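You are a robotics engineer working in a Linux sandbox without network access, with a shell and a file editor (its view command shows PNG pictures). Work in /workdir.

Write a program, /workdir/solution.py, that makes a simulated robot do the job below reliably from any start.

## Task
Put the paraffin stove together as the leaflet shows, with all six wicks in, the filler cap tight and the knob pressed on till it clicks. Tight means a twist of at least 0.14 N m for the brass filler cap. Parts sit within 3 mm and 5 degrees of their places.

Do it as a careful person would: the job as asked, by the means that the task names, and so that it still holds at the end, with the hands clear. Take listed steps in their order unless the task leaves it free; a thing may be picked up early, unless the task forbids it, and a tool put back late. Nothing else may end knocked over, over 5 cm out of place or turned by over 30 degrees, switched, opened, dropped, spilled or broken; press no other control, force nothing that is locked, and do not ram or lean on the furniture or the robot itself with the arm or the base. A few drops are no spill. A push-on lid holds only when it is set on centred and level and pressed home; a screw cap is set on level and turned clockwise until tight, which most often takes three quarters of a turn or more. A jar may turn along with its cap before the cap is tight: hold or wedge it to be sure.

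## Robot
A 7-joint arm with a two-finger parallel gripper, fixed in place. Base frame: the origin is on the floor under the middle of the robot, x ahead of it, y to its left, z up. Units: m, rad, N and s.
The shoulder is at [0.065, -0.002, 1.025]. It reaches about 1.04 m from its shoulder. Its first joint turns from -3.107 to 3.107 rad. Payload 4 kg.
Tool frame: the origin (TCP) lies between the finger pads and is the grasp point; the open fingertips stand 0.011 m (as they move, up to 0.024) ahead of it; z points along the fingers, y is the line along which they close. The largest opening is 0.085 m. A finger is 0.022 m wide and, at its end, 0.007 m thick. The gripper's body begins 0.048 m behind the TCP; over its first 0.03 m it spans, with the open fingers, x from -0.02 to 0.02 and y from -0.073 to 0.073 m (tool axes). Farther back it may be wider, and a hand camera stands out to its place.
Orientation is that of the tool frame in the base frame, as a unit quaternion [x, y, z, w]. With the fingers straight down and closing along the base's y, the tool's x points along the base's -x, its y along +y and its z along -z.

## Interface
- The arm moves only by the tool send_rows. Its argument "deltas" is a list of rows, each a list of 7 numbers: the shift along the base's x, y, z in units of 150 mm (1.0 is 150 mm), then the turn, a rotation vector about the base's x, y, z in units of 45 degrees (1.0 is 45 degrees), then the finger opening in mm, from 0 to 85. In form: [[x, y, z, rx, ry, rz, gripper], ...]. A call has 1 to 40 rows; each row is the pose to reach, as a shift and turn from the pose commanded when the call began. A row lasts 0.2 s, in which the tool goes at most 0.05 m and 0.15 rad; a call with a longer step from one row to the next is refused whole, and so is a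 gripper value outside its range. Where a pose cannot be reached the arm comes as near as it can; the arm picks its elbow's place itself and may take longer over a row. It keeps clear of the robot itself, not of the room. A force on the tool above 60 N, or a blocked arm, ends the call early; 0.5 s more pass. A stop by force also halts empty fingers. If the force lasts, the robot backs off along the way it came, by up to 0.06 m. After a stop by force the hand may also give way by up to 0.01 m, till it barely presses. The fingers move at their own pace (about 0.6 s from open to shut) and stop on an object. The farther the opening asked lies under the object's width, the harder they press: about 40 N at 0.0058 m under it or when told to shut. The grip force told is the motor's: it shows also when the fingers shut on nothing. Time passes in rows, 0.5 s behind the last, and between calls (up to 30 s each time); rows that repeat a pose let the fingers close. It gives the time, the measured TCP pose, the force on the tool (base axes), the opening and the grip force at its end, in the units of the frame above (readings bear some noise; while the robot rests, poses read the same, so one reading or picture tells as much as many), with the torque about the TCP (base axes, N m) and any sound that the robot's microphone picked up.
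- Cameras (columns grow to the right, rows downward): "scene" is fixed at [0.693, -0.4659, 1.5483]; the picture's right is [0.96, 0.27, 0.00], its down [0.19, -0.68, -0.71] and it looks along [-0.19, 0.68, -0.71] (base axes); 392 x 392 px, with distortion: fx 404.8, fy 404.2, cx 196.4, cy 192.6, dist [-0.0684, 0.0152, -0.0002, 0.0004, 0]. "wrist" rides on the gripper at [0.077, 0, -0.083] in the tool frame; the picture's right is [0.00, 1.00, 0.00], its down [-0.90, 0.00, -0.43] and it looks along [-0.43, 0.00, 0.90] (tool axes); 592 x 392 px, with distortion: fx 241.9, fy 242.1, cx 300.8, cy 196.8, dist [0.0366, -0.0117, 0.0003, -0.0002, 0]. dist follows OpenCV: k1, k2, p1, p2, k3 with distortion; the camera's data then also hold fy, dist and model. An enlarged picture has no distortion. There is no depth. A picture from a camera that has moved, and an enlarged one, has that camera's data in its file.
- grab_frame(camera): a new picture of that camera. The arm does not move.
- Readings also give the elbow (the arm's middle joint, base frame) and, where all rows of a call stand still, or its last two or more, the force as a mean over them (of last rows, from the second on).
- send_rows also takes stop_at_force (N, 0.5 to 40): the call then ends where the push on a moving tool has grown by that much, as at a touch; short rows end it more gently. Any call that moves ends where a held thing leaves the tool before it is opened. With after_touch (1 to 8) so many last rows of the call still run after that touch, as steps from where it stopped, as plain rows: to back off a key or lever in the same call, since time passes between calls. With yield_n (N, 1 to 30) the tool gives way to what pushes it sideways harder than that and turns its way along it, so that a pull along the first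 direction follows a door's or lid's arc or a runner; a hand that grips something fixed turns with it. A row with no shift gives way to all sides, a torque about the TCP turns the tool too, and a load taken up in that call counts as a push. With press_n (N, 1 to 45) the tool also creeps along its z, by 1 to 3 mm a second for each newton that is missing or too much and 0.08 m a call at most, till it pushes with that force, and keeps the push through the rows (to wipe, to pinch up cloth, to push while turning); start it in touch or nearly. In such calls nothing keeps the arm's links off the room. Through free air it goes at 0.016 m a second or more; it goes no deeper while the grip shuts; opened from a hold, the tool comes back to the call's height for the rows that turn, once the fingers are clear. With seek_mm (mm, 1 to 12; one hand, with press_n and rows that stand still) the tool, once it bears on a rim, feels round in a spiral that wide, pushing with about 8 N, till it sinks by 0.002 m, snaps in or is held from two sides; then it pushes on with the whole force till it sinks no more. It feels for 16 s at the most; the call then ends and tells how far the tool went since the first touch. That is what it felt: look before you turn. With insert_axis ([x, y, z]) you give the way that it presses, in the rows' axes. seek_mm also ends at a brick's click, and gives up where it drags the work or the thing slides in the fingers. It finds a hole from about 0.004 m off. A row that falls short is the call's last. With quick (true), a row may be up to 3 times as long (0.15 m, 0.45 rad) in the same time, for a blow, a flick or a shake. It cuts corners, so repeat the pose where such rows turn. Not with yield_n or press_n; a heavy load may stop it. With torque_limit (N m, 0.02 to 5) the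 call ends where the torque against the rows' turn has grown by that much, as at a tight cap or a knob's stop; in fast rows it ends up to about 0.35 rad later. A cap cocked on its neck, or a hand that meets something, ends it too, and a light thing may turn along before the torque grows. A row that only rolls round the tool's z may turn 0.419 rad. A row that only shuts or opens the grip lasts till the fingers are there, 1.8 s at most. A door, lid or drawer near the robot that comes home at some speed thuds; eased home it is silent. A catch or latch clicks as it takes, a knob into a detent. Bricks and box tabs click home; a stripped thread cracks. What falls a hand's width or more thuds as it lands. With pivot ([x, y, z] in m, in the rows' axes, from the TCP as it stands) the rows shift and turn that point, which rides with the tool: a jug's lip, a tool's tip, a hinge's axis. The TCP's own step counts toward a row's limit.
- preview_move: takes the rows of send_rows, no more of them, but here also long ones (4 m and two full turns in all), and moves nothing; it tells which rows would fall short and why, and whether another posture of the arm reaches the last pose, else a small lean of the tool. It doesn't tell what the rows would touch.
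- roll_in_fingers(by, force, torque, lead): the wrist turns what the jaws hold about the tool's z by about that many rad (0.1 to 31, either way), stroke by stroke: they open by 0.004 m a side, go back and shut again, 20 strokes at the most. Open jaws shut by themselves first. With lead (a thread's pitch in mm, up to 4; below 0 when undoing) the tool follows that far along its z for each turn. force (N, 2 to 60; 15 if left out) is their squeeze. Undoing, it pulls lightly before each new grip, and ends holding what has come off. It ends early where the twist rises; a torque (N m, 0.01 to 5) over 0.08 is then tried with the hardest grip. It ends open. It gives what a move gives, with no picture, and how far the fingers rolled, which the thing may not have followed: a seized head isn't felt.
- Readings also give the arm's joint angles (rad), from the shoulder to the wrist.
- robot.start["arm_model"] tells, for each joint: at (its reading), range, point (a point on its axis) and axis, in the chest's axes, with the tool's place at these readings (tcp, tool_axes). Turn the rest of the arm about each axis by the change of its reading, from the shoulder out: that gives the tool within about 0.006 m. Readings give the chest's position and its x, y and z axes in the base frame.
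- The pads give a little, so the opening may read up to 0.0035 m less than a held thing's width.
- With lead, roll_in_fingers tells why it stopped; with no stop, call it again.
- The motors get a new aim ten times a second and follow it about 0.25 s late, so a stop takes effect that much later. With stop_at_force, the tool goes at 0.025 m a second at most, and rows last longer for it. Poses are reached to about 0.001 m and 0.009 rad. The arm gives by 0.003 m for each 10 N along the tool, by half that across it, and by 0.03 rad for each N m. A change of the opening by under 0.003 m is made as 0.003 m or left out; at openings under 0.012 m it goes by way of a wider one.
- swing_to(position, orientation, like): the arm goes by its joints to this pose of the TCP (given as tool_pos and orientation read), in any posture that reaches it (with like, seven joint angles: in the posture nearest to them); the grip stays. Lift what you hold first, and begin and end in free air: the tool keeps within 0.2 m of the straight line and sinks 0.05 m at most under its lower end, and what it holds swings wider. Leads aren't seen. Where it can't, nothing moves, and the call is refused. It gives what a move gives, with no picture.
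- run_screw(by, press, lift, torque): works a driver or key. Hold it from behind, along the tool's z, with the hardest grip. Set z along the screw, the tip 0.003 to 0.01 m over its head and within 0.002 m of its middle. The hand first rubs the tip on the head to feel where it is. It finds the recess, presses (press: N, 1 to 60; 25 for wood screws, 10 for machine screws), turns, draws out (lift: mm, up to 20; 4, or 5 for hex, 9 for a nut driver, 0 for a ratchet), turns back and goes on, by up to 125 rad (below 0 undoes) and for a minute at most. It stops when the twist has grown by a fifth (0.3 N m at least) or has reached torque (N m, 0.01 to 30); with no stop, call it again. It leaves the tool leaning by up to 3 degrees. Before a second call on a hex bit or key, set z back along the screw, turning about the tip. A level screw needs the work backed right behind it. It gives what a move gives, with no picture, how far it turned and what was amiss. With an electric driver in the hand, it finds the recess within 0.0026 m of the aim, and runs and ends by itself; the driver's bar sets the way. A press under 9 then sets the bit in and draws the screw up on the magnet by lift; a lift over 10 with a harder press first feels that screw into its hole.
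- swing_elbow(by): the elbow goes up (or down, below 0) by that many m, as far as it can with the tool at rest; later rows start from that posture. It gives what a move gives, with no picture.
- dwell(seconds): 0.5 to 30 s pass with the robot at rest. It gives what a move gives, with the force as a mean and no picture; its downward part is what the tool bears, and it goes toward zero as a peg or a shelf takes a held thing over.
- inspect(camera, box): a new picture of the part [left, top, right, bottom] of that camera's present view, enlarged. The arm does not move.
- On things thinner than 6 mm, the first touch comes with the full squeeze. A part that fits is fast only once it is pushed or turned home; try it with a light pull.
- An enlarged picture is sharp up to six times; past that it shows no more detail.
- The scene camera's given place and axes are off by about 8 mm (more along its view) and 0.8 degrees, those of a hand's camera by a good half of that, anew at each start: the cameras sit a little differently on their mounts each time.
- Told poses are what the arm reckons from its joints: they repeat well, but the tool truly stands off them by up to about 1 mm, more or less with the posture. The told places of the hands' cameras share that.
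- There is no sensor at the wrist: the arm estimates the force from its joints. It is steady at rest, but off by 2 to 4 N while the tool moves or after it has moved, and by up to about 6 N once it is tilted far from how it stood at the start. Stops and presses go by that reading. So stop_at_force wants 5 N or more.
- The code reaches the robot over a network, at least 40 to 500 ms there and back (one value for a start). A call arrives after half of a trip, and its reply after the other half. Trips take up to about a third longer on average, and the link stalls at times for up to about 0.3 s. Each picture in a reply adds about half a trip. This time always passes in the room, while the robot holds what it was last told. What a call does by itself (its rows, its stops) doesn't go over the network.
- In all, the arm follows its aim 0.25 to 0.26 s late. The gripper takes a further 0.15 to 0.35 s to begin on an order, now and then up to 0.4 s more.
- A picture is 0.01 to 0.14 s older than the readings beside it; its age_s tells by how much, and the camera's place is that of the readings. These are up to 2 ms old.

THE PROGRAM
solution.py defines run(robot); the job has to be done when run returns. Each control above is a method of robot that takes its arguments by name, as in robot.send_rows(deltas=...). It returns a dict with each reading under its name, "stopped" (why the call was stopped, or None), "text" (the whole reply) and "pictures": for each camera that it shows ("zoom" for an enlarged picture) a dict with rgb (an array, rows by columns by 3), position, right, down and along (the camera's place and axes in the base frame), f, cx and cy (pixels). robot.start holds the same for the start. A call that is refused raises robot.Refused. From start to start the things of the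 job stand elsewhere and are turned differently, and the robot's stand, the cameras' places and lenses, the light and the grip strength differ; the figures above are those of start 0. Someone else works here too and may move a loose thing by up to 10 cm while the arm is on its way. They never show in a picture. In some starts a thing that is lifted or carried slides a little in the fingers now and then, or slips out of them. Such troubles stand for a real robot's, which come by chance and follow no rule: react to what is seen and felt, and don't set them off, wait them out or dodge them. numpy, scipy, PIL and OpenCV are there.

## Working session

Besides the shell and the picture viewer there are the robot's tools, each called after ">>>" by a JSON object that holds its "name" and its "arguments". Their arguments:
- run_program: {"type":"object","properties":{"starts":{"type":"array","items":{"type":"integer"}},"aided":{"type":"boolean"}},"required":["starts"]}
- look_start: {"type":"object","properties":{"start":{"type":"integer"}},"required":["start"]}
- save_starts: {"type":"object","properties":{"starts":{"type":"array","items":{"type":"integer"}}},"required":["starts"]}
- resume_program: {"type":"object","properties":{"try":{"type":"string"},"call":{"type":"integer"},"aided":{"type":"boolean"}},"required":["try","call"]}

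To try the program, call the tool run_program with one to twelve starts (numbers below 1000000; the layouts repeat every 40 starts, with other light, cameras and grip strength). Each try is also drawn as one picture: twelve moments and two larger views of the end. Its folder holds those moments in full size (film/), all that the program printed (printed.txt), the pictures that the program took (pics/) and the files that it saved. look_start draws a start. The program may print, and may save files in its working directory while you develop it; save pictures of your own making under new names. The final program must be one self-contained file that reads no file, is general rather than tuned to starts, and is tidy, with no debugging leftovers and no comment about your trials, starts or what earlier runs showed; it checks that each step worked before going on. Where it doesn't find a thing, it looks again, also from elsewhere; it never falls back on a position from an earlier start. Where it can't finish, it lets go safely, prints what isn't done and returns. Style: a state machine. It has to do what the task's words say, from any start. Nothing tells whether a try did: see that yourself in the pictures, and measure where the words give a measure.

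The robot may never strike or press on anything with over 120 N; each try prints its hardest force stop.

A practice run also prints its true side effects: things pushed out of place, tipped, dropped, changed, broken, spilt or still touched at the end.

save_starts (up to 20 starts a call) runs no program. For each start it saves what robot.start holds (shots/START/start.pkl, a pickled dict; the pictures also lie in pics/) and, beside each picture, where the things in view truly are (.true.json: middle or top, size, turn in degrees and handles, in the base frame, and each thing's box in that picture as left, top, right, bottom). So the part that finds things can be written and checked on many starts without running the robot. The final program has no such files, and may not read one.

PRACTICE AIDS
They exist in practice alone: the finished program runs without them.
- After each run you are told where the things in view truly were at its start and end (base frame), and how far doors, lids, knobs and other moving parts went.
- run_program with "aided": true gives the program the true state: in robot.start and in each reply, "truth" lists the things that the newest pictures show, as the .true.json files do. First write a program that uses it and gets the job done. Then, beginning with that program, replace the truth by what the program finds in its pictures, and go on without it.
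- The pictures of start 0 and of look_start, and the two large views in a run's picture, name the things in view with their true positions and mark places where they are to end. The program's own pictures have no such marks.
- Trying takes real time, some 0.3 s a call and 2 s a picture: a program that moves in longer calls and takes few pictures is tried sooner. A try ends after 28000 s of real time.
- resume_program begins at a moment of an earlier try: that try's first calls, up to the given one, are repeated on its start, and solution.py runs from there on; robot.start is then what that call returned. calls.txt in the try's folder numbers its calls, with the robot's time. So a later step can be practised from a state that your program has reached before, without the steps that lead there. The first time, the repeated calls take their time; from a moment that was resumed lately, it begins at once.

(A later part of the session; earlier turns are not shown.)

```bash
cd /workdir; cat src/f_room.py
```

```text
# ---------------------------------------------------------------- the room

class Thing:
    """Something on the table. Its pose is None while it is not known where it is."""

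    def __init__(self, kind):
        self.kind, self.shape = kind, kind.shape
        self.pose = None
        self.last_seen = None   # where its middle was when it got lost
        self.base = None        # the tank or rack that it stands in
        self.step = None        # the step on whose seat it sits

    @property
    def rods(self):
        return place_rods(self.pose, self.shape.rods)

    @property
    def skin(self):
        return apply(self.pose, self.shape.skin)

    @property
    def middle(self):
        return apply(self.pose, self.shape.middle)

    def lose(self):
        if self.pose is not None:
            self.last_seen = self.middle
        self.pose = self.base = self.step = None


class Ground:
    """Maps of the table with these things on it: how high they rise, and how far it is from bare table's border."""

    STEP = 2.5 * MM

    def __init__(self, room, things):
        self.table, self.corner = room.table, room.map_points[0, :2]
        free = cv2.resize(room.free.astype(np.uint8), None, fx=MAP_STEP / self.STEP, fy=MAP_STEP / self.STEP)
        self.heights = np.full(free.shape, room.table, np.float32)
        for thing in things:
            points = apply(thing.pose, thing.shape.surface(0.8 * self.STEP))
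            np.maximum.at(self.heights, self._cells(points), points[:, 2])
        bare = (free > 0) & ~ndimage.binary_fill_holes(self.heights > room.table + MM)
        self.clearances = ndimage.distance_transform_edt(bare) * self.STEP
        self.on_table = free > 0

    def _cells(self, points):
        cells = np.clip((points[..., :2] - self.corner) / self.STEP + 0.5, 0, len(self.heights) - 1).astype(int)
        return cells[..., 0], cells[..., 1]

    def lifts(self, points, shifts=NO_SHIFT):
        """For each level shift of these points: how far they have to rise to rest on the ground."""
        return (self.heights[self._cells(points[:, None] + shifts)] - points[:, 2:]).max(0)

    def clearance(self, points):
        return self.clearances[self._cells(points)]

    def hazard(self, points):
        """How bad it would be if something fell at these places: least on bare table, most beside the table."""
        return np.exp(-self.clearance(points) / 0.03) + 4 * ~self.on_table[self._cells(points)]


MAP_STEP = 0.01


class Room:
    """What is known of the table and the things on it."""

    def __init__(self):
        self.table = 0.74       # the usual height, till it is measured
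        self.tank, self.rack = Thing(TANK), Thing(RACK)
        self.parts = [Thing(step.kind) for step in STEPS]
        self.clutter = NO_RODS  # a fence round all that is not part of the job
        self.map_points = self.free = None

    def known(self, without=()):
        return [t for t in (self.tank, self.rack, *self.parts) if t.pose is not None and t not in without]

    def rods(self, without=()):
        return np.vstack([NO_RODS, *(thing.rods for thing in self.known(without))])

    def obstacles(self, without=()):
        return np.vstack([self.rods(without), self.clutter])

    def ground(self, without=()):
        return Ground(self, self.known(without))

    def relocate(self, thing, pose):
        """Gives a thing a new pose and takes along what stands in it."""
        for part in self.parts:
            if part.base is thing:
                part.pose = pose @ inverse(thing.pose) @ part.pose
        thing.pose = pose

    def seated(self, kind=None):
        return [part for part in self.parts if part.step is not None and kind in (None, part.kind)]

    def loose(self, kind=None):
        return [part for part in self.parts if part.step is None and kind in (None, part.kind)]

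    def open_steps(self, kind=None):
        taken = [part.step for part in self.seated()]
        return [step for step in STEPS if kind in (None, step.kind) and not any(step is other for other in taken)]

    def stove(self):
        """The shape of the tank with all that sits on it."""
        shape = Shape()
        for thing in (self.tank, *self.seated()):
            shape.include(thing.shape, inverse(self.tank.pose) @ thing.pose)
        return shape

    def seat(self, step):
        """Where the step's part belongs. The pan support goes where the ring truly lies."""
        seat = self.tank.pose @ frame(step.seat * MM)
        for ring in self.seated(RING) if step.kind is PAN else ():
            seat[:2, 3] = ring.pose[:2, 3]
        return seat

    def is_on_seat(self, pose, step):
        seat, symmetry = self.seat(step), step.kind.symmetry
        off = origin(pose) - origin(seat)
        off[2] -= np.clip(off[2], -step.sink * MM, 0)
        return (norm(off) < 2.6 * MM and tilt_of(pose) < 4 * DEG
                and (not symmetry or abs(wrap(yaw(pose) - yaw(seat), symmetry)) < 4 * DEG))

    def empty_holes(self):
        """The poses of things that would stand in the rack's empty holes."""
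        holes = [] if self.rack.pose is None else rack_holes(self.rack.pose)
        return [hole for hole in holes if all(flat_distance(origin(hole), origin(part.pose)) > 0.015
                                              for part in self.parts if part.base is self.rack)]

    def has_space_for(self, thing, pose):
        """Whether a thing at this pose would keep out of the table and of all other things."""
        rods = self.rods(without=[thing, *(part for part in self.parts if part.base is thing)])
        points = apply(pose, thing.shape.surface(thing.shape.extent / 6))
        depths = np.minimum(rod_distances(points, rods).min(1), points[:, 2] - self.table)
        return np.percentile(depths, 10) > -2.5 * MM

    def map_clutter(self, views):
        """Fences off whatever else stands on the table, as high as the pictures allow it to be."""
        levels = np.arange(0, 0.31, 0.02)
        points = grid(0.7, MAP_STEP) + at_height(origin(self.tank.pose), self.table)
        square = (round(len(points) ** 0.5),) * 2
        rods = self.rods()
        columns = columns_over(rods)
        spans = norm(points[:, None, :2] - columns[:, :2])
        gaps = (spans - columns[:, 2]).min(1)
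        seeds = points[(gaps > 0.012) & (gaps < 0.024)]
        empty, seen = np.zeros((len(levels), len(points)), bool), np.zeros(len(points), bool)
        for view in views:
            visible = seeds[view.unhidden(seeds, rods)]
            bare = view.region_of(visible[view.looks("grey", visible)])
            red, _, blue = cv2.split(view.smooth)
            low = cv2.erode((red > 1.75 * blue + 5).astype(np.uint8), np.ones((3, 3))) > 0
            for k, level in enumerate(levels):
                pixels = view.project(points + UP * level)
                inside = np.nonzero(view.holds(pixels))[0]
                inside = inside[view.unhidden(points[inside] + UP * level, NO_RODS if k else rods)]
                across, down = pixels[inside].astype(int).T
                empty[k, inside] |= bare[down, across] | (low[down, across] & (k > 0))
                seen[inside] |= k == 0
        shadows = (spans - 1.25 * columns[:, 2]).min(1) < 0.022
        free = (empty[0] | shadows).reshape(square)
        taken = ndimage.binary_opening(seen.reshape(square) & ~free, np.ones((3, 3)))
        fence = np.nonzero((taken & ndimage.binary_dilation(free, iterations=3)).ravel())[0]
        toward_robot = points[fence] + np.linspace(0.03, 0.3, 28)[:, None, None] * unit(SHOULDER - points[fence])
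        cells = np.clip((toward_robot - points[0])[..., :2] / MAP_STEP, 0, square[0] - 1).round().astype(int)
        fence = fence[empty[0].reshape(square)[cells[..., 0], cells[..., 1]].any(0)]
        heights = np.where(empty.any(0), levels[empty.argmax(0)], levels[-1])
        self.clutter = np.array([[*points[k], *UP, heights[k], 0, MAP_STEP / 2] for k in fence]).reshape(-1, 9)
        self.map_points, self.free = points, ndimage.binary_closing(free, np.ones((3, 3)))


def rack_holes(pose):
    return [pose @ frame(hole * MM) for hole in RACK_HOLES]


# ---------------------------------------------------------------- ways through the room

def crowding(balls, rods, table):
    """A cost that grows as these balls come near the rods or the table, and steeply once they would touch."""
    rods = rods[norm(rods[:, :2] - balls[0, :2]) < 0.27 + rods[:, 8] + rods[:, 6] * norm(rods[:, 3:5])]
    over_table = np.where(balls[:, 3] > 6 * MM, balls[:, 2] - table, np.inf)
    gaps = (np.minimum(rod_distances(balls[:, :3], rods).min(1, initial=1), over_table) - balls[:, 3]) / MM
    wanted = 7 + balls[:, 3] / MM * 0.6
    return 3 * (np.maximum(1 - gaps / wanted, 0) ** 2).max() + np.clip(1 - gaps.min(), 0, 30)


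def lift_needed(balls, columns, floor, margin):
    """How far these balls have to rise to be over the floor, and to pass over the columns with this margin."""
    columns = columns[norm(columns[:, :2] - balls[0, :2]) < 0.35 + columns[:, 2]]
    aside = norm(balls[:, None, :2] - columns[:, :2]) - columns[:, 2]
    room = (balls[:, 3:] + margin) ** 2 - np.maximum(aside, 0) ** 2
    rise = columns[:, 3] + np.sqrt(np.maximum(room, 0)) - balls[:, 2:3]
    return max((floor + balls[:, 3] - balls[:, 2]).max(), rise[room > 0].max(initial=-np.inf))


def arch_over(heights, spacing):
    """Heights, at least those given, that rise once and sink once and are nowhere very steep."""
    apart = abs(np.subtract.outer(*[np.arange(len(heights))] * 2))
    raised = (heights - 1.5 * spacing * np.maximum(apart - 1, 0)).max(1)
    return np.minimum(np.maximum.accumulate(raised), np.maximum.accumulate(raised[::-1])[::-1])


def route(start, goal, balls, columns, table, spacing, ground=None):
    """Tool poses that lead from above the start, over everything, to above the goal.

    Given the ground, the way keeps the last ball, which stands for the load, over bare table where it can.
    """
    travel = (origin(goal) - origin(start))[:2]
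    length = max(norm(travel), 0.2 * turn_along(blend(start, goal, np.linspace(0, 1, 5))))
    shares = np.linspace(0, 1, int(length / spacing) + 2)
    straight = blend(start, goal, shares)
    aside = compass(bearing(travel) + np.pi / 2) * min(0.3 * norm(travel), 0.1)
    lowest = balls[place_balls(start, balls)[:, 2].argmin(), :3]
    choices = []
    for early, late in sorted(product(range(-2, 3), repeat=2), key=norm):
        bows = 3 * shares * (1 - shares) * (early * (1 - shares) + late * shares)
        poses = [moved(pose, aside * bow) for pose, bow in zip(straight, bows)]
        heights = np.array([pose[2, 3] + lift_needed(place_balls(pose, balls), columns, table + 0.035, 0.012)
                            for pose in poses])
        heights[[0, -1]] = np.maximum(heights[[0, -1]], (start[2, 3], goal[2, 3]))
        poses = [within_reach(moved(pose, UP * (z - pose[2, 3])), lowest)
                 for pose, z in zip(poses, arch_over(heights, spacing))]
        path = np.array([apply(pose, balls[-1, :3]) for pose in (start, *poses, goal)])
        hazard = ground.hazard(path[1:]) * (0.5 + 10 * (path[1:, 2] - table)) if ground else 0
        cost = (norm(np.diff(path, axis=0)) * (0.5 + hazard)).sum()
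        out_of_reach = sum(np.isinf(strain(pose)) for pose in poses[1:])
        choices.append((cost + out_of_reach, poses))
        if not ground and not out_of_reach and heights.max() < table + 0.38:
            break
    return min(choices, key=lambda choice: choice[0])[1]


def viewpoint(point, distance, heading, arm, room, slant=16 * DEG):
    """A tool pose from which the wrist camera looks down on a point, clear of the fingers, with about this heading."""
    sight_line = apply(frame(rotvec=(0, -12 * DEG, 0)), UP)
    rods, balls, choices = room.obstacles(), hand_balls(arm.opening), []
    for turn, pitch, extra in product(np.arange(-90, 91, 15) * DEG, np.arange(0, 51, 8) * DEG, (0, 0.06, 0.12)):
        tool = hand_down((0, 0, 0), heading + turn, pitch)
        tool = moved(tool, point - apply(tool, origin(arm.camera_in_tool) + sight_line * (distance + extra)))
        choices.append((strain(tool) + 1.5 * abs(turn) + 3 * abs(pitch - slant) + 12 * extra, tool))
    cost, tool = cheapest(choices, lambda pose: 3 * crowding(place_balls(pose, balls + (0, 0, 0, 0.02)), rods, 0))
    if np.isinf(cost):
        raise Trouble("there is no place to look from")
    return tool


def cheapest(choices, surcharge, bound=np.inf):
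    """Of these pairs of a cost and a choice, the one that is cheapest with its surcharge, if it is under the bound."""
    best = (bound, None)
    for cost, choice in sorted(choices, key=lambda pair: pair[0]):
        if cost >= best[0]:
            break
        best = min(best, (cost + surcharge(choice), choice), key=lambda pair: pair[0])
    return best


# ---------------------------------------------------------------- how to grip a part, and where to take it

OPEN_BY, RELEASE_BY = 14 * MM, 9 * MM   # how much wider than a part the jaws are on the way to it, and on leaving it
STEEPEST = 56 * DEG                     # between the fingers and the vertical

# held: the part's pose in the tool's frame once the jaws are shut. Grips of one family hold the part alike.
Grip = namedtuple("Grip", "tool held width family")
Setting = namedtuple("Setting", "tool on_seat")


def turns_by(period):
    return np.arange(0, 2 * np.pi - 1e-6, period or 15 * DEG)


def resting(shape, rotvec):
    """The shape, turned, with its middle over the origin and its lowest point level with it."""
    pose = frame(rotvec=rotvec) @ frame(-shape.middle)
    return moved(pose, -UP * apply(pose, shape.skin)[:, 2].min())


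class Planner:
    """Finds how to take a part to its seat or, failing that, to a place from where it can be taken there."""

    def __init__(self, room, part, step, failed, detours):
        self.part, self.kind, self.table, self.failed = part, part.kind, room.table, failed
        self.rods, self.ground = room.obstacles(without=[part]), room.ground(without=[part])
        seat = room.seat(step)
        self.goals = [(0.05 * lift, moved(seat, UP * lift * MM), True) for lift in range(0, step.drop + 1, 7)]
        self.goals += [(cost + 3 * detours, pose, False) for cost, pose in self.resting_places(room.map_points)]

    def resting_places(self, points):
        """Poses on bare table, each with a cost, from which the part is easy to take to its seat."""
        shape, ground = self.kind.shape, self.ground
        costs = (40 * np.maximum(shape.extent + 0.04 - ground.clearance(points), 0)
                 + 2 * norm((points - self.part.middle)[:, :2])
                 + 15 * np.maximum(abs(norm((points - SHOULDER)[:, :2]) - 0.52) - 0.06, 0))
        for _ in range(3):
            spot, cost = points[costs.argmin()], costs.min()
            costs[norm(points - spot) < 0.08] = np.inf
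            stances = [(4, np.zeros(3))] if self.kind is not LEG else []
            if 90 in self.kind.tilts:
                stances += [(8, compass(azimuth_of(spot) + (turn + 90) * DEG) * np.pi / 2)
                            for turn in (90, 130, -90, -130)]
            for extra, rotvec in stances:
                pose = moved(resting(shape, rotvec), spot)
                if ground.clearance(apply(pose, shape.skin)).min() > 0.008:
                    yield cost + extra, pose

    def grips(self):
        """Ways to grip the part as it lies, each with what it costs in itself."""
        kind = self.kind
        for lean, (number, hold) in product(range(-175, 181, 5), enumerate(kind.holds)):
            if not hold.leans[0] <= abs(lean) <= hold.leans[1]:
                continue
            width, contact = hold.width * MM, np.multiply(hold.contact, MM)
            tip, slew = fingertip(width), turned(np.eye(4), np.multiply(hold.slew, DEG), contact)
            own = hand_down(contact, 0, lean * DEG) @ frame(UP * (GRIP_DEPTH - tip))
            corners = [(x, side * (width / 2 + gap), tip) for x in (-0.011, 0, 0.011) for side in (-1, 1)
                       for gap in np.array([2, 7, 13]) * MM]
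            for turn in turns_by(kind.grip_turn):
                tool = self.part.pose @ spin(turn) @ slew @ own
                slope = np.pi - tilt_of(tool)
                if slope < STEEPEST:
                    lift = max(self.ground.lifts(apply(tool, corners))[0] + np.clip(width / 8, MM, 2.5 * MM), 0)
                    if lift < (5.5 + 7 * np.sin(slope)) * MM:
                        cost = hold.cost + 0.02 * abs(lean - kind.lean / DEG) + 0.1 * lift / MM
                        held = moved(inverse(spin(turn) @ own), -tool[2, :3] * lift)
                        family = (lean, number, turn if kind.symmetry else 0, round(lift / 0.004))
                        yield cost + 3 * abs(tool[2, 1]) * (lift > 0), Grip(moved(tool, UP * lift), held, width, family)

    def crowding(self, tool, opening):
        """How crowded the hand is at a pose and on the way by which it comes there."""
        balls = hand_balls(opening)
        return crowding(place_balls(tool, np.vstack([balls, balls[::2] - (0, 0, 0.03, 0)])), self.rods, self.table)

    def awkwardness(self, tool):
        """What a pose costs the arm, and more if one like it has gone wrong."""
        alike = [other for other in self.failed
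                 if norm(origin(other) - origin(tool)) < 0.04 and turn_along([tool, other]) < 0.5]
        return strain(tool) + min(strain(drawn_back(tool, 0.04)), 3) + 2 * len(alike)

    def best_setting(self, held, width, bound=np.inf):
        """The cost of setting down a part that is held so, and how to do it."""
        best = (bound, None)
        for cost, pose, on_seat in sorted(self.goals, key=lambda goal: goal[0]):
            if cost < best[0]:
                tools = [pose @ spin(turn) @ inverse(held) for turn in turns_by(self.kind.symmetry)]
                choices = [(cost + self.awkwardness(tool) + on_seat * 0.15 * max(-pitch_of(tool) / DEG - 5, 0),
                            Setting(tool, on_seat)) for tool in tools if np.pi - tilt_of(tool) < STEEPEST]
                found = cheapest(choices, lambda setting: self.crowding(setting.tool, width + RELEASE_BY), best[0])
                best = found if found[1] else best
        return best

    def best_grip(self):
        """The cost of the best grip with what follows from it, and the grip."""
        settings = {}

        def surcharge(grip):
            cost = self.crowding(grip.tool, grip.width + OPEN_BY)
            if cost < 12 and grip.family not in settings:
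                settings[grip.family] = self.best_setting(grip.held, grip.width, 30)[0]
            return 1.5 * cost + settings.get(grip.family, 30)

        return cheapest([(cost + self.awkwardness(grip.tool), grip) for cost, grip in self.grips()], surcharge, 30)
```

```bash
cd /workdir; cat src/g_eyes.py
```

```text
# ---------------------------------------------------------------- looking for things

SURE, LIKELY, STILL_THERE = 0.5, 0.3, 0.2   # scores at which a match counts, by how wide the search was


def stances_of(kind, step, leaning):
    """The ways in which a thing rests on a bare table, or those in which it leans on something."""
    angle = 2 * step / kind.shape.extent
    tilts = np.multiply(kind.tilts, DEG)
    if leaning:
        tilts = [tilt for tilt in np.arange(angle, max(tilts.max(), 75 * DEG), angle)
                 if abs(tilts - tilt).min() > angle / 2]
    spins = np.arange(0, kind.symmetry, 8 * DEG) if kind.symmetry and not leaning else [0]
    return [turned(resting(kind.shape, direction * tilt), UP * turn, np.zeros(3))
            for tilt in tilts for direction in circle(int(2 * np.pi * np.sin(tilt) / angle) + 1) for turn in spins]


def turn_matters(kind, pose):
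    return bool(kind.symmetry) or np.sin(tilt_of(pose)) > 0.1


class Eyes:
    """Keeps the room up to date with the cameras."""

    def __init__(self, arm, room):
        self.arm, self.room = arm, room

    def cruise_over(self, tool):
        """Takes the empty hand to above a pose, keeping over things even if they have been shifted."""
        arm, room = self.arm, self.room
        columns = np.vstack([columns_over(room.rods()) + (0, 0, 0.07, 0), columns_over(room.clutter) + (0, 0, 0.01, 0)])
        arm.move(*route(arm.tool, tool, hand_balls(arm.opening), columns, room.table, 0.04))

    def look_at(self, point, distance, turn=0.0, slant=16 * DEG):
        tool = viewpoint(point, distance, azimuth_of(point) + turn, self.arm, self.room, slant)
        self.cruise_over(tool)
        if norm(origin(tool) - origin(self.arm.tool)) > 5 * MM:
            self.arm.move(tool, step=0.02)

    def cells_round(self, centre, radius):
        """The squares of the table within reach and within this radius."""
        cells = grid(radius, CELL) + at_height(centre, self.room.table)
        return [cell for cell in cells
                if flat_distance(cell, centre) < radius + CELL / 2 and flat_distance(cell, SHOULDER) < 1.05]

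    # ---- the tank

    def green_places(self, view):
        """Where a picture shows large green things, the largest first."""
        green = COLOURS["green"](*cv2.split(view.smooth)).astype(np.uint8)
        green = cv2.morphologyEx(green, cv2.MORPH_CLOSE, np.ones((7, 7)))
        _, _, stats, centres = cv2.connectedComponentsWithStats(green)
        order = [k for k in np.argsort(-stats[:, cv2.CC_STAT_AREA]) if k and stats[k, cv2.CC_STAT_AREA] > 150]
        places = view.on_plane(centres[order], self.room.table + 0.06)
        return [place for place in places if 0.25 < flat_distance(place, SHOULDER) < 0.95][:3]

    def spot_tank(self):
        """Looks for the bare tank, at any height near the table's, among the green things in the wrist's view."""
        view = self.arm.photo()
        stances = [frame(UP * lift, UP * turn) for lift in (-0.025, 0, 0.025) for turn in turns_by(12 * DEG)]
        cells = [at_height(place, self.room.table) for place in self.green_places(view)]
        for rough in scan([view], TANK.shape, stances, cells, 3 * MM, 2):
            close = self.arm.photo(apply(rough.pose, TANK.shape.skin), 0.02)
            found = self.apparent_tank(close, rough.pose, (0, 120, 240))
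            if found.score > 0.45:
                return found.pose
        return None

    def apparent_tank(self, view, pose, turns=(0,)):
        """The pose at which the tank appears in one picture, whatever the error of the camera's mount."""
        poses = [moved(pose, UP * lift * MM) @ spin((turn + trim) * DEG)
                 for lift in (-12, -6, 0, 6, 12) for turn in turns for trim in (-4, 0, 4)]
        rough = best_match([view], TANK.shape, poses, grid(0.021, 1.5 * MM), 1.5 * MM)
        return fit([view], TANK.shape, rough.pose, (5, 5, 8, 1, 1, 3), reaches=(2, 1.5, 1, 0.6))

    def calibrate(self):
        """Sees the tank from several sides, and so learns the camera's mount and the table's height."""
        room, views, apparent = self.room, [], []
        for turn, distance, slant in ((0, 0.3, 48), (75, 0.26, 40), (0, 0.2, 0), (-75, 0.26, 40)):
            self.look_at(apply(room.tank.pose, UP * DECK * MM), distance, turn * DEG, slant * DEG)
            views.append(self.arm.photo(room.tank.skin, 0.012))
            apparent.append(self.apparent_tank(views[-1], room.tank.pose).pose)
        level = frame(origin(apparent[0]), UP * yaw(apparent[0]))
        found = fit(views, TANK.shape, level, (20, 20, 20, 0.05, 0.05, 3), apparent=apparent)
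        if min(match([view], TANK.shape, found.pose).score for view in views) < 0.55:
            self.arm.mount.offset = np.eye(4)
            return False
        room.tank.pose, room.table = found.pose, found.pose[2, 3]
        return True

    def stove_near(self, pose, views, reach):
        """The best match of the tank, with all that sits on it, near a pose."""
        room = self.room
        blockers = room.rods(without=[room.tank, *room.seated()])
        found = settle(views, room.stove(), pose, reach, 6 * DEG, blockers)
        if room.seated(RING):
            return found
        seated = [place_rods(found.pose @ inverse(room.tank.pose), part.rods) for part in room.seated()]
        bare = fit(views, TANK.shape, found.pose, (0.7, 0.7, 0.2, 0, 0, 0.5), blockers=np.vstack([blockers, *seated]),
                   reaches=(0.8, 0.5))
        return found._replace(pose=bare.pose)

    def measure_stove(self, spot=None):
        """Finds the tank again from where the hand is, with a closer look at a spot. Tells whether it is in view."""
        arm, room = self.arm, self.room
        views = [arm.photo(room.tank.skin, 0.01)] + ([] if spot is None else [arm.photo([spot], 0.04)])
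        found = self.stove_near(room.tank.pose, views, 8 * MM)
        if found.score < LIKELY:
            view = arm.photo()
            stances = [spin(yaw(room.tank.pose) + turn * DEG) for turn in range(-42, 43, 6)]
            cells, blockers = self.cells_round(room.tank.middle, CELL), room.rods(without=[room.tank, *room.seated()])
            rough = scan([view], room.stove(), stances, cells, 3 * MM, 4, blockers=blockers)
            other = best_of(self.stove_near(candidate.pose, [view], 5 * MM) for candidate in rough)
            if norm(origin(other.pose) - origin(found.pose)) > 6 * MM:
                other = self.stove_near(other.pose, [arm.photo(apply(other.pose, TANK.shape.skin), 0.01)], 5 * MM)
                found = other if other.score > found.score else found
        if found.score > 0.16:
            room.relocate(room.tank, frame(at_height(origin(found.pose), room.table), UP * yaw(found.pose)))
        return found.score > 0.16

    def find_stove(self):
        """Takes the empty hand over the stove and measures it, from other sides too if need be."""
        for turn, distance, slant in ((0, 0.3, 24), (60, 0.36, 32), (-60, 0.36, 32)):
            self.look_at(apply(self.room.tank.pose, UP * DECK * MM), distance, turn * DEG, slant * DEG)
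            if self.measure_stove():
                return
        raise Trouble("the tank is not to be seen")

    # ---- the loose parts

    def find_standing(self, thing, views, cells):
        """Searches these cells for a thing that stands upright on the table."""
        kind, room = thing.kind, self.room
        stances = [spin(turn) for turn in np.arange(0, kind.symmetry or 1e-6, 10 * DEG)]
        turn, step = (6 * DEG, 5 * MM) if kind.symmetry else (0, 2.5 * MM)
        found = [settle(views, kind.shape, rough.pose, 8 * MM, turn)
                 for rough in scan(views, kind.shape, stances, cells, step, 6 if kind is RACK else 3)]
        if kind is RACK:
            found = [rack._replace(score=0.1 + min(rack.score, self.contents_of(rack.pose, views))) for rack in found]
        best = max((other for other in found if room.has_space_for(thing, other.pose)),
                   key=lambda other: other.score, default=None)
        if best and best.score > LIKELY:
            thing.pose = moved(best.pose, UP * (room.table - best.pose[2, 3]))

    def contents_of(self, rack, views):
        """The score of the clearest wick or leg in the holes of a rack at this pose."""
        return max(best_match(views, kind.shape, rack_holes(rack), grid(2 * MM, MM)).score for kind in (WICK, LEG))

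    def read_rack(self, turn):
        """Sees which holes of the rack hold legs and which wicks."""
        room, rack = self.room, self.room.rack
        across = wrap(yaw(rack.pose) + np.pi / 2 - azimuth_of(rack.middle), np.pi)
        self.look_at(apply(rack.pose, UP * 0.04), 0.3, across + turn)
        views = [self.arm.photo(np.vstack([rack.skin, rack.skin + UP * 0.13]), 0.005)]
        room.relocate(rack, settle(views, RACK.shape, rack.pose, 8 * MM, 4 * DEG).pose)
        for kind in (LEG, WICK):
            found = [settle(views, kind.shape, hole, 3 * MM, blockers=room.rods()) for hole in room.empty_holes()]
            wanted = [part for part in room.loose(kind) if part.pose is None]
            for part, best in zip(wanted, sorted(found, key=lambda other: -other.score)):
                if best.score > 0.18:
                    part.pose, part.base = best.pose, rack

    def table_places(self, offsets):
        """Places on the table, given by how far they lie to the left of the tank and beyond it; and the way beyond."""
        tank = origin(self.room.tank.pose)
        beyond = yaw(self.room.tank.pose) + np.pi / 2
        beyond = beyond if abs(wrap(beyond - azimuth_of(tank))) < 40 * DEG else azimuth_of(tank)
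        return [tank + compass(beyond + np.pi / 2) * left + compass(beyond) * ahead for left, ahead in offsets], beyond

    def survey(self, round_number):
        """Looks over the table on both sides of the tank for all that is missing; each round from other places."""
        arm, room = self.arm, self.room
        shift = ((0, 0), (0.1, -0.08), (-0.1, 0.06))[round_number % 3]
        places, beyond = self.table_places(np.add([(0.33, 0.1), (0.1, 0.02), (-0.18, 0.07), (-0.4, 0.02)], shift))
        wide, close = [], []
        for place in places:
            self.look_at(place, 0.44, beyond - azimuth_of(place))
            wide.append(arm.photo())
            close += [arm.photo([place + compass(beyond) * depth], 0.17) for depth in (-0.12, 0.08)]
        cells = [cell for cell in self.cells_round(room.tank.middle, 0.7)
                 if any(view.holds(view.project(cell), -40) for view in close)]
        for thing in (*room.loose(), room.rack):
            if thing.pose is None and thing.kind not in (WICK, LEG):
                self.find_standing(thing, close, cells)
        if room.rack.pose is not None and any(part.pose is None for part in room.loose(WICK) + room.loose(LEG)):
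            self.read_rack((0, 40, -40)[round_number % 3] * DEG)
        room.map_clutter(wide)

    def look_round(self, place, spread):
        """Pictures of a place from above and from two sides."""
        views = []
        for turn, slant in ((spread, 40), (0, 12), (-spread, 40)):
            self.look_at(place, 0.3, turn * DEG, slant * DEG)
            views.append(self.arm.photo([place], 0.14))
        return views

    def locate(self, part, views, place):
        """The best match of a part near a place, however it lies and whatever it lies on."""
        room, kind, shape = self.room, part.kind, part.shape
        blockers, ground = room.rods(), room.ground()
        step = float(np.clip(shape.extent / 14, 2.5 * MM, 6 * MM))
        spins = np.arange(0, kind.symmetry or 1e-6, 4 * DEG)
        nests = [moved(room.seat(other), -UP * sunk * MM) for other in room.open_steps(kind) for sunk in {0, other.sink}]
        nests += room.empty_holes() if kind in (WICK, LEG) else []
        nested = [settle(views, shape, nest, 2 * MM, 2 * DEG * bool(kind.symmetry), blockers)
                  for nest in nests if flat_distance(origin(nest), place) < 0.18]
        level, askew = [], []
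        for leaning in (False, True):
            for rough in scan(views, shape, stances_of(kind, step, leaning), self.cells_round(place, CELL), step, 10,
                              ground):
                askew.append(polish(views, shape, rough.pose, step, spins, blockers))
                if not leaning:
                    turn = 6 * DEG * turn_matters(kind, rough.pose)
                    level.append(settle(views, shape, rough.pose, 2 * step, turn, blockers))
            found = nested + [other for other in level if room.has_space_for(part, other.pose)]
            found += [other._replace(size=0.9 * other.size) for other in askew if room.has_space_for(part, other.pose)]
            if best_of(found).score > SURE:
                break
        return best_of(found)

    def search(self, part):
        """Looks for a part where it was last seen, then all over the table. Tells whether it has been found."""
        room = self.room
        places, _ = self.table_places(product((-0.42, -0.21, 0, 0.21, 0.42), (-0.1, 0.11)))
        if part.last_seen is not None:
            last = at_height(part.last_seen, room.table)
            places = [last, last] + sorted(places, key=lambda place: norm(place - last))
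        for number, place in enumerate(places):
            if 0.25 < flat_distance(place, SHOULDER) < 0.95:
                place = place + UP * (0.06 if flat_distance(place, room.tank.middle) < 0.12 else 0.02)
                found = self.locate(part, self.look_round(place, 30 if number == 1 else 75), place)
                if found.score > LIKELY:
                    part.pose = found.pose
                    return True
        return False

    def measure_loose(self, part):
        """Measures a loose part near its last place. Tells whether it is there."""
        views = [self.arm.photo(part.skin, 0.012)]
        turn = 4 * DEG * turn_matters(part.kind, part.pose)
        found = settle(views, part.shape, part.pose, 8 * MM, turn, self.room.rods(without=[part]))
        if found.score > STILL_THERE:
            part.pose = found.pose
        return found.score > STILL_THERE

    def measure_held(self, part, held, doubt):
        """The pose in the tool's frame of a part that was held so, but may have turned or slid in the fingers.

        A pose far from the old one has to explain the picture better, by a merit of doubt.
        """
        arm, shape = self.arm, part.shape
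        pose, pads = arm.tool @ held, arm.tool @ frame(UP * (fingertip(arm.width) - GRIP_DEPTH))
        views = [arm.photo(apply(pose, shape.skin), 0.014)]
        pivot = frame(origin(pads), swing(axis(pads), -axis(pose))) @ moved(pads, -origin(pads))
        found = [fit(views, shape, start, (1, 0.5, 0.2, 1.5, 2, 1.5), pivot)
                 for start in (pose, hunt(views, shape, pose, (0, 0, 0, 4, 3, 6), pivot).pose)]
        starts = [turned(moved(pose, -UP * drop * MM), pads[:3, 1] * angle * DEG, origin(pads))
                  for angle, drop in product(range(-28, 29, 14), (0, 12, 28))]
        slid = [hunt(views, shape, start, (8, 0, 8, 9, 8, 6), pads) for start in starts]
        slid = [other for other in slid if other.score > STILL_THERE
                and between_pads(apply(inverse(arm.tool) @ other.pose, shape.surface(3 * MM)), arm.width).any()]
        found += [fit(views, shape, other.pose, (2, 0.6, 2, 1.5, 3, 1.5), pads)
                  for other in sorted(slid, key=lambda other: -other.merit)[:3]]

        def credit(other):
            far = np.tanh(shape.apart(pose, other.pose) / 0.008)
            return other.merit * (1 - 0.15 * far) - doubt * far

        return inverse(arm.tool) @ max(found, key=credit).pose

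    def measure_seated(self, part, play_up=0.2):
        """The best match of a part near the seat on which it should lie."""
        views, blockers = [self.arm.photo(part.skin, 0.01)], self.room.rods(without=[part])
        rough = match(views, part.shape, part.pose, grid(4 * MM, MM), MM, blockers)
        play = (1, 1, play_up, 1, 1, 2 if part.kind.symmetry else 0)
        return fit(views, part.shape, rough.pose, play, blockers=blockers)
```

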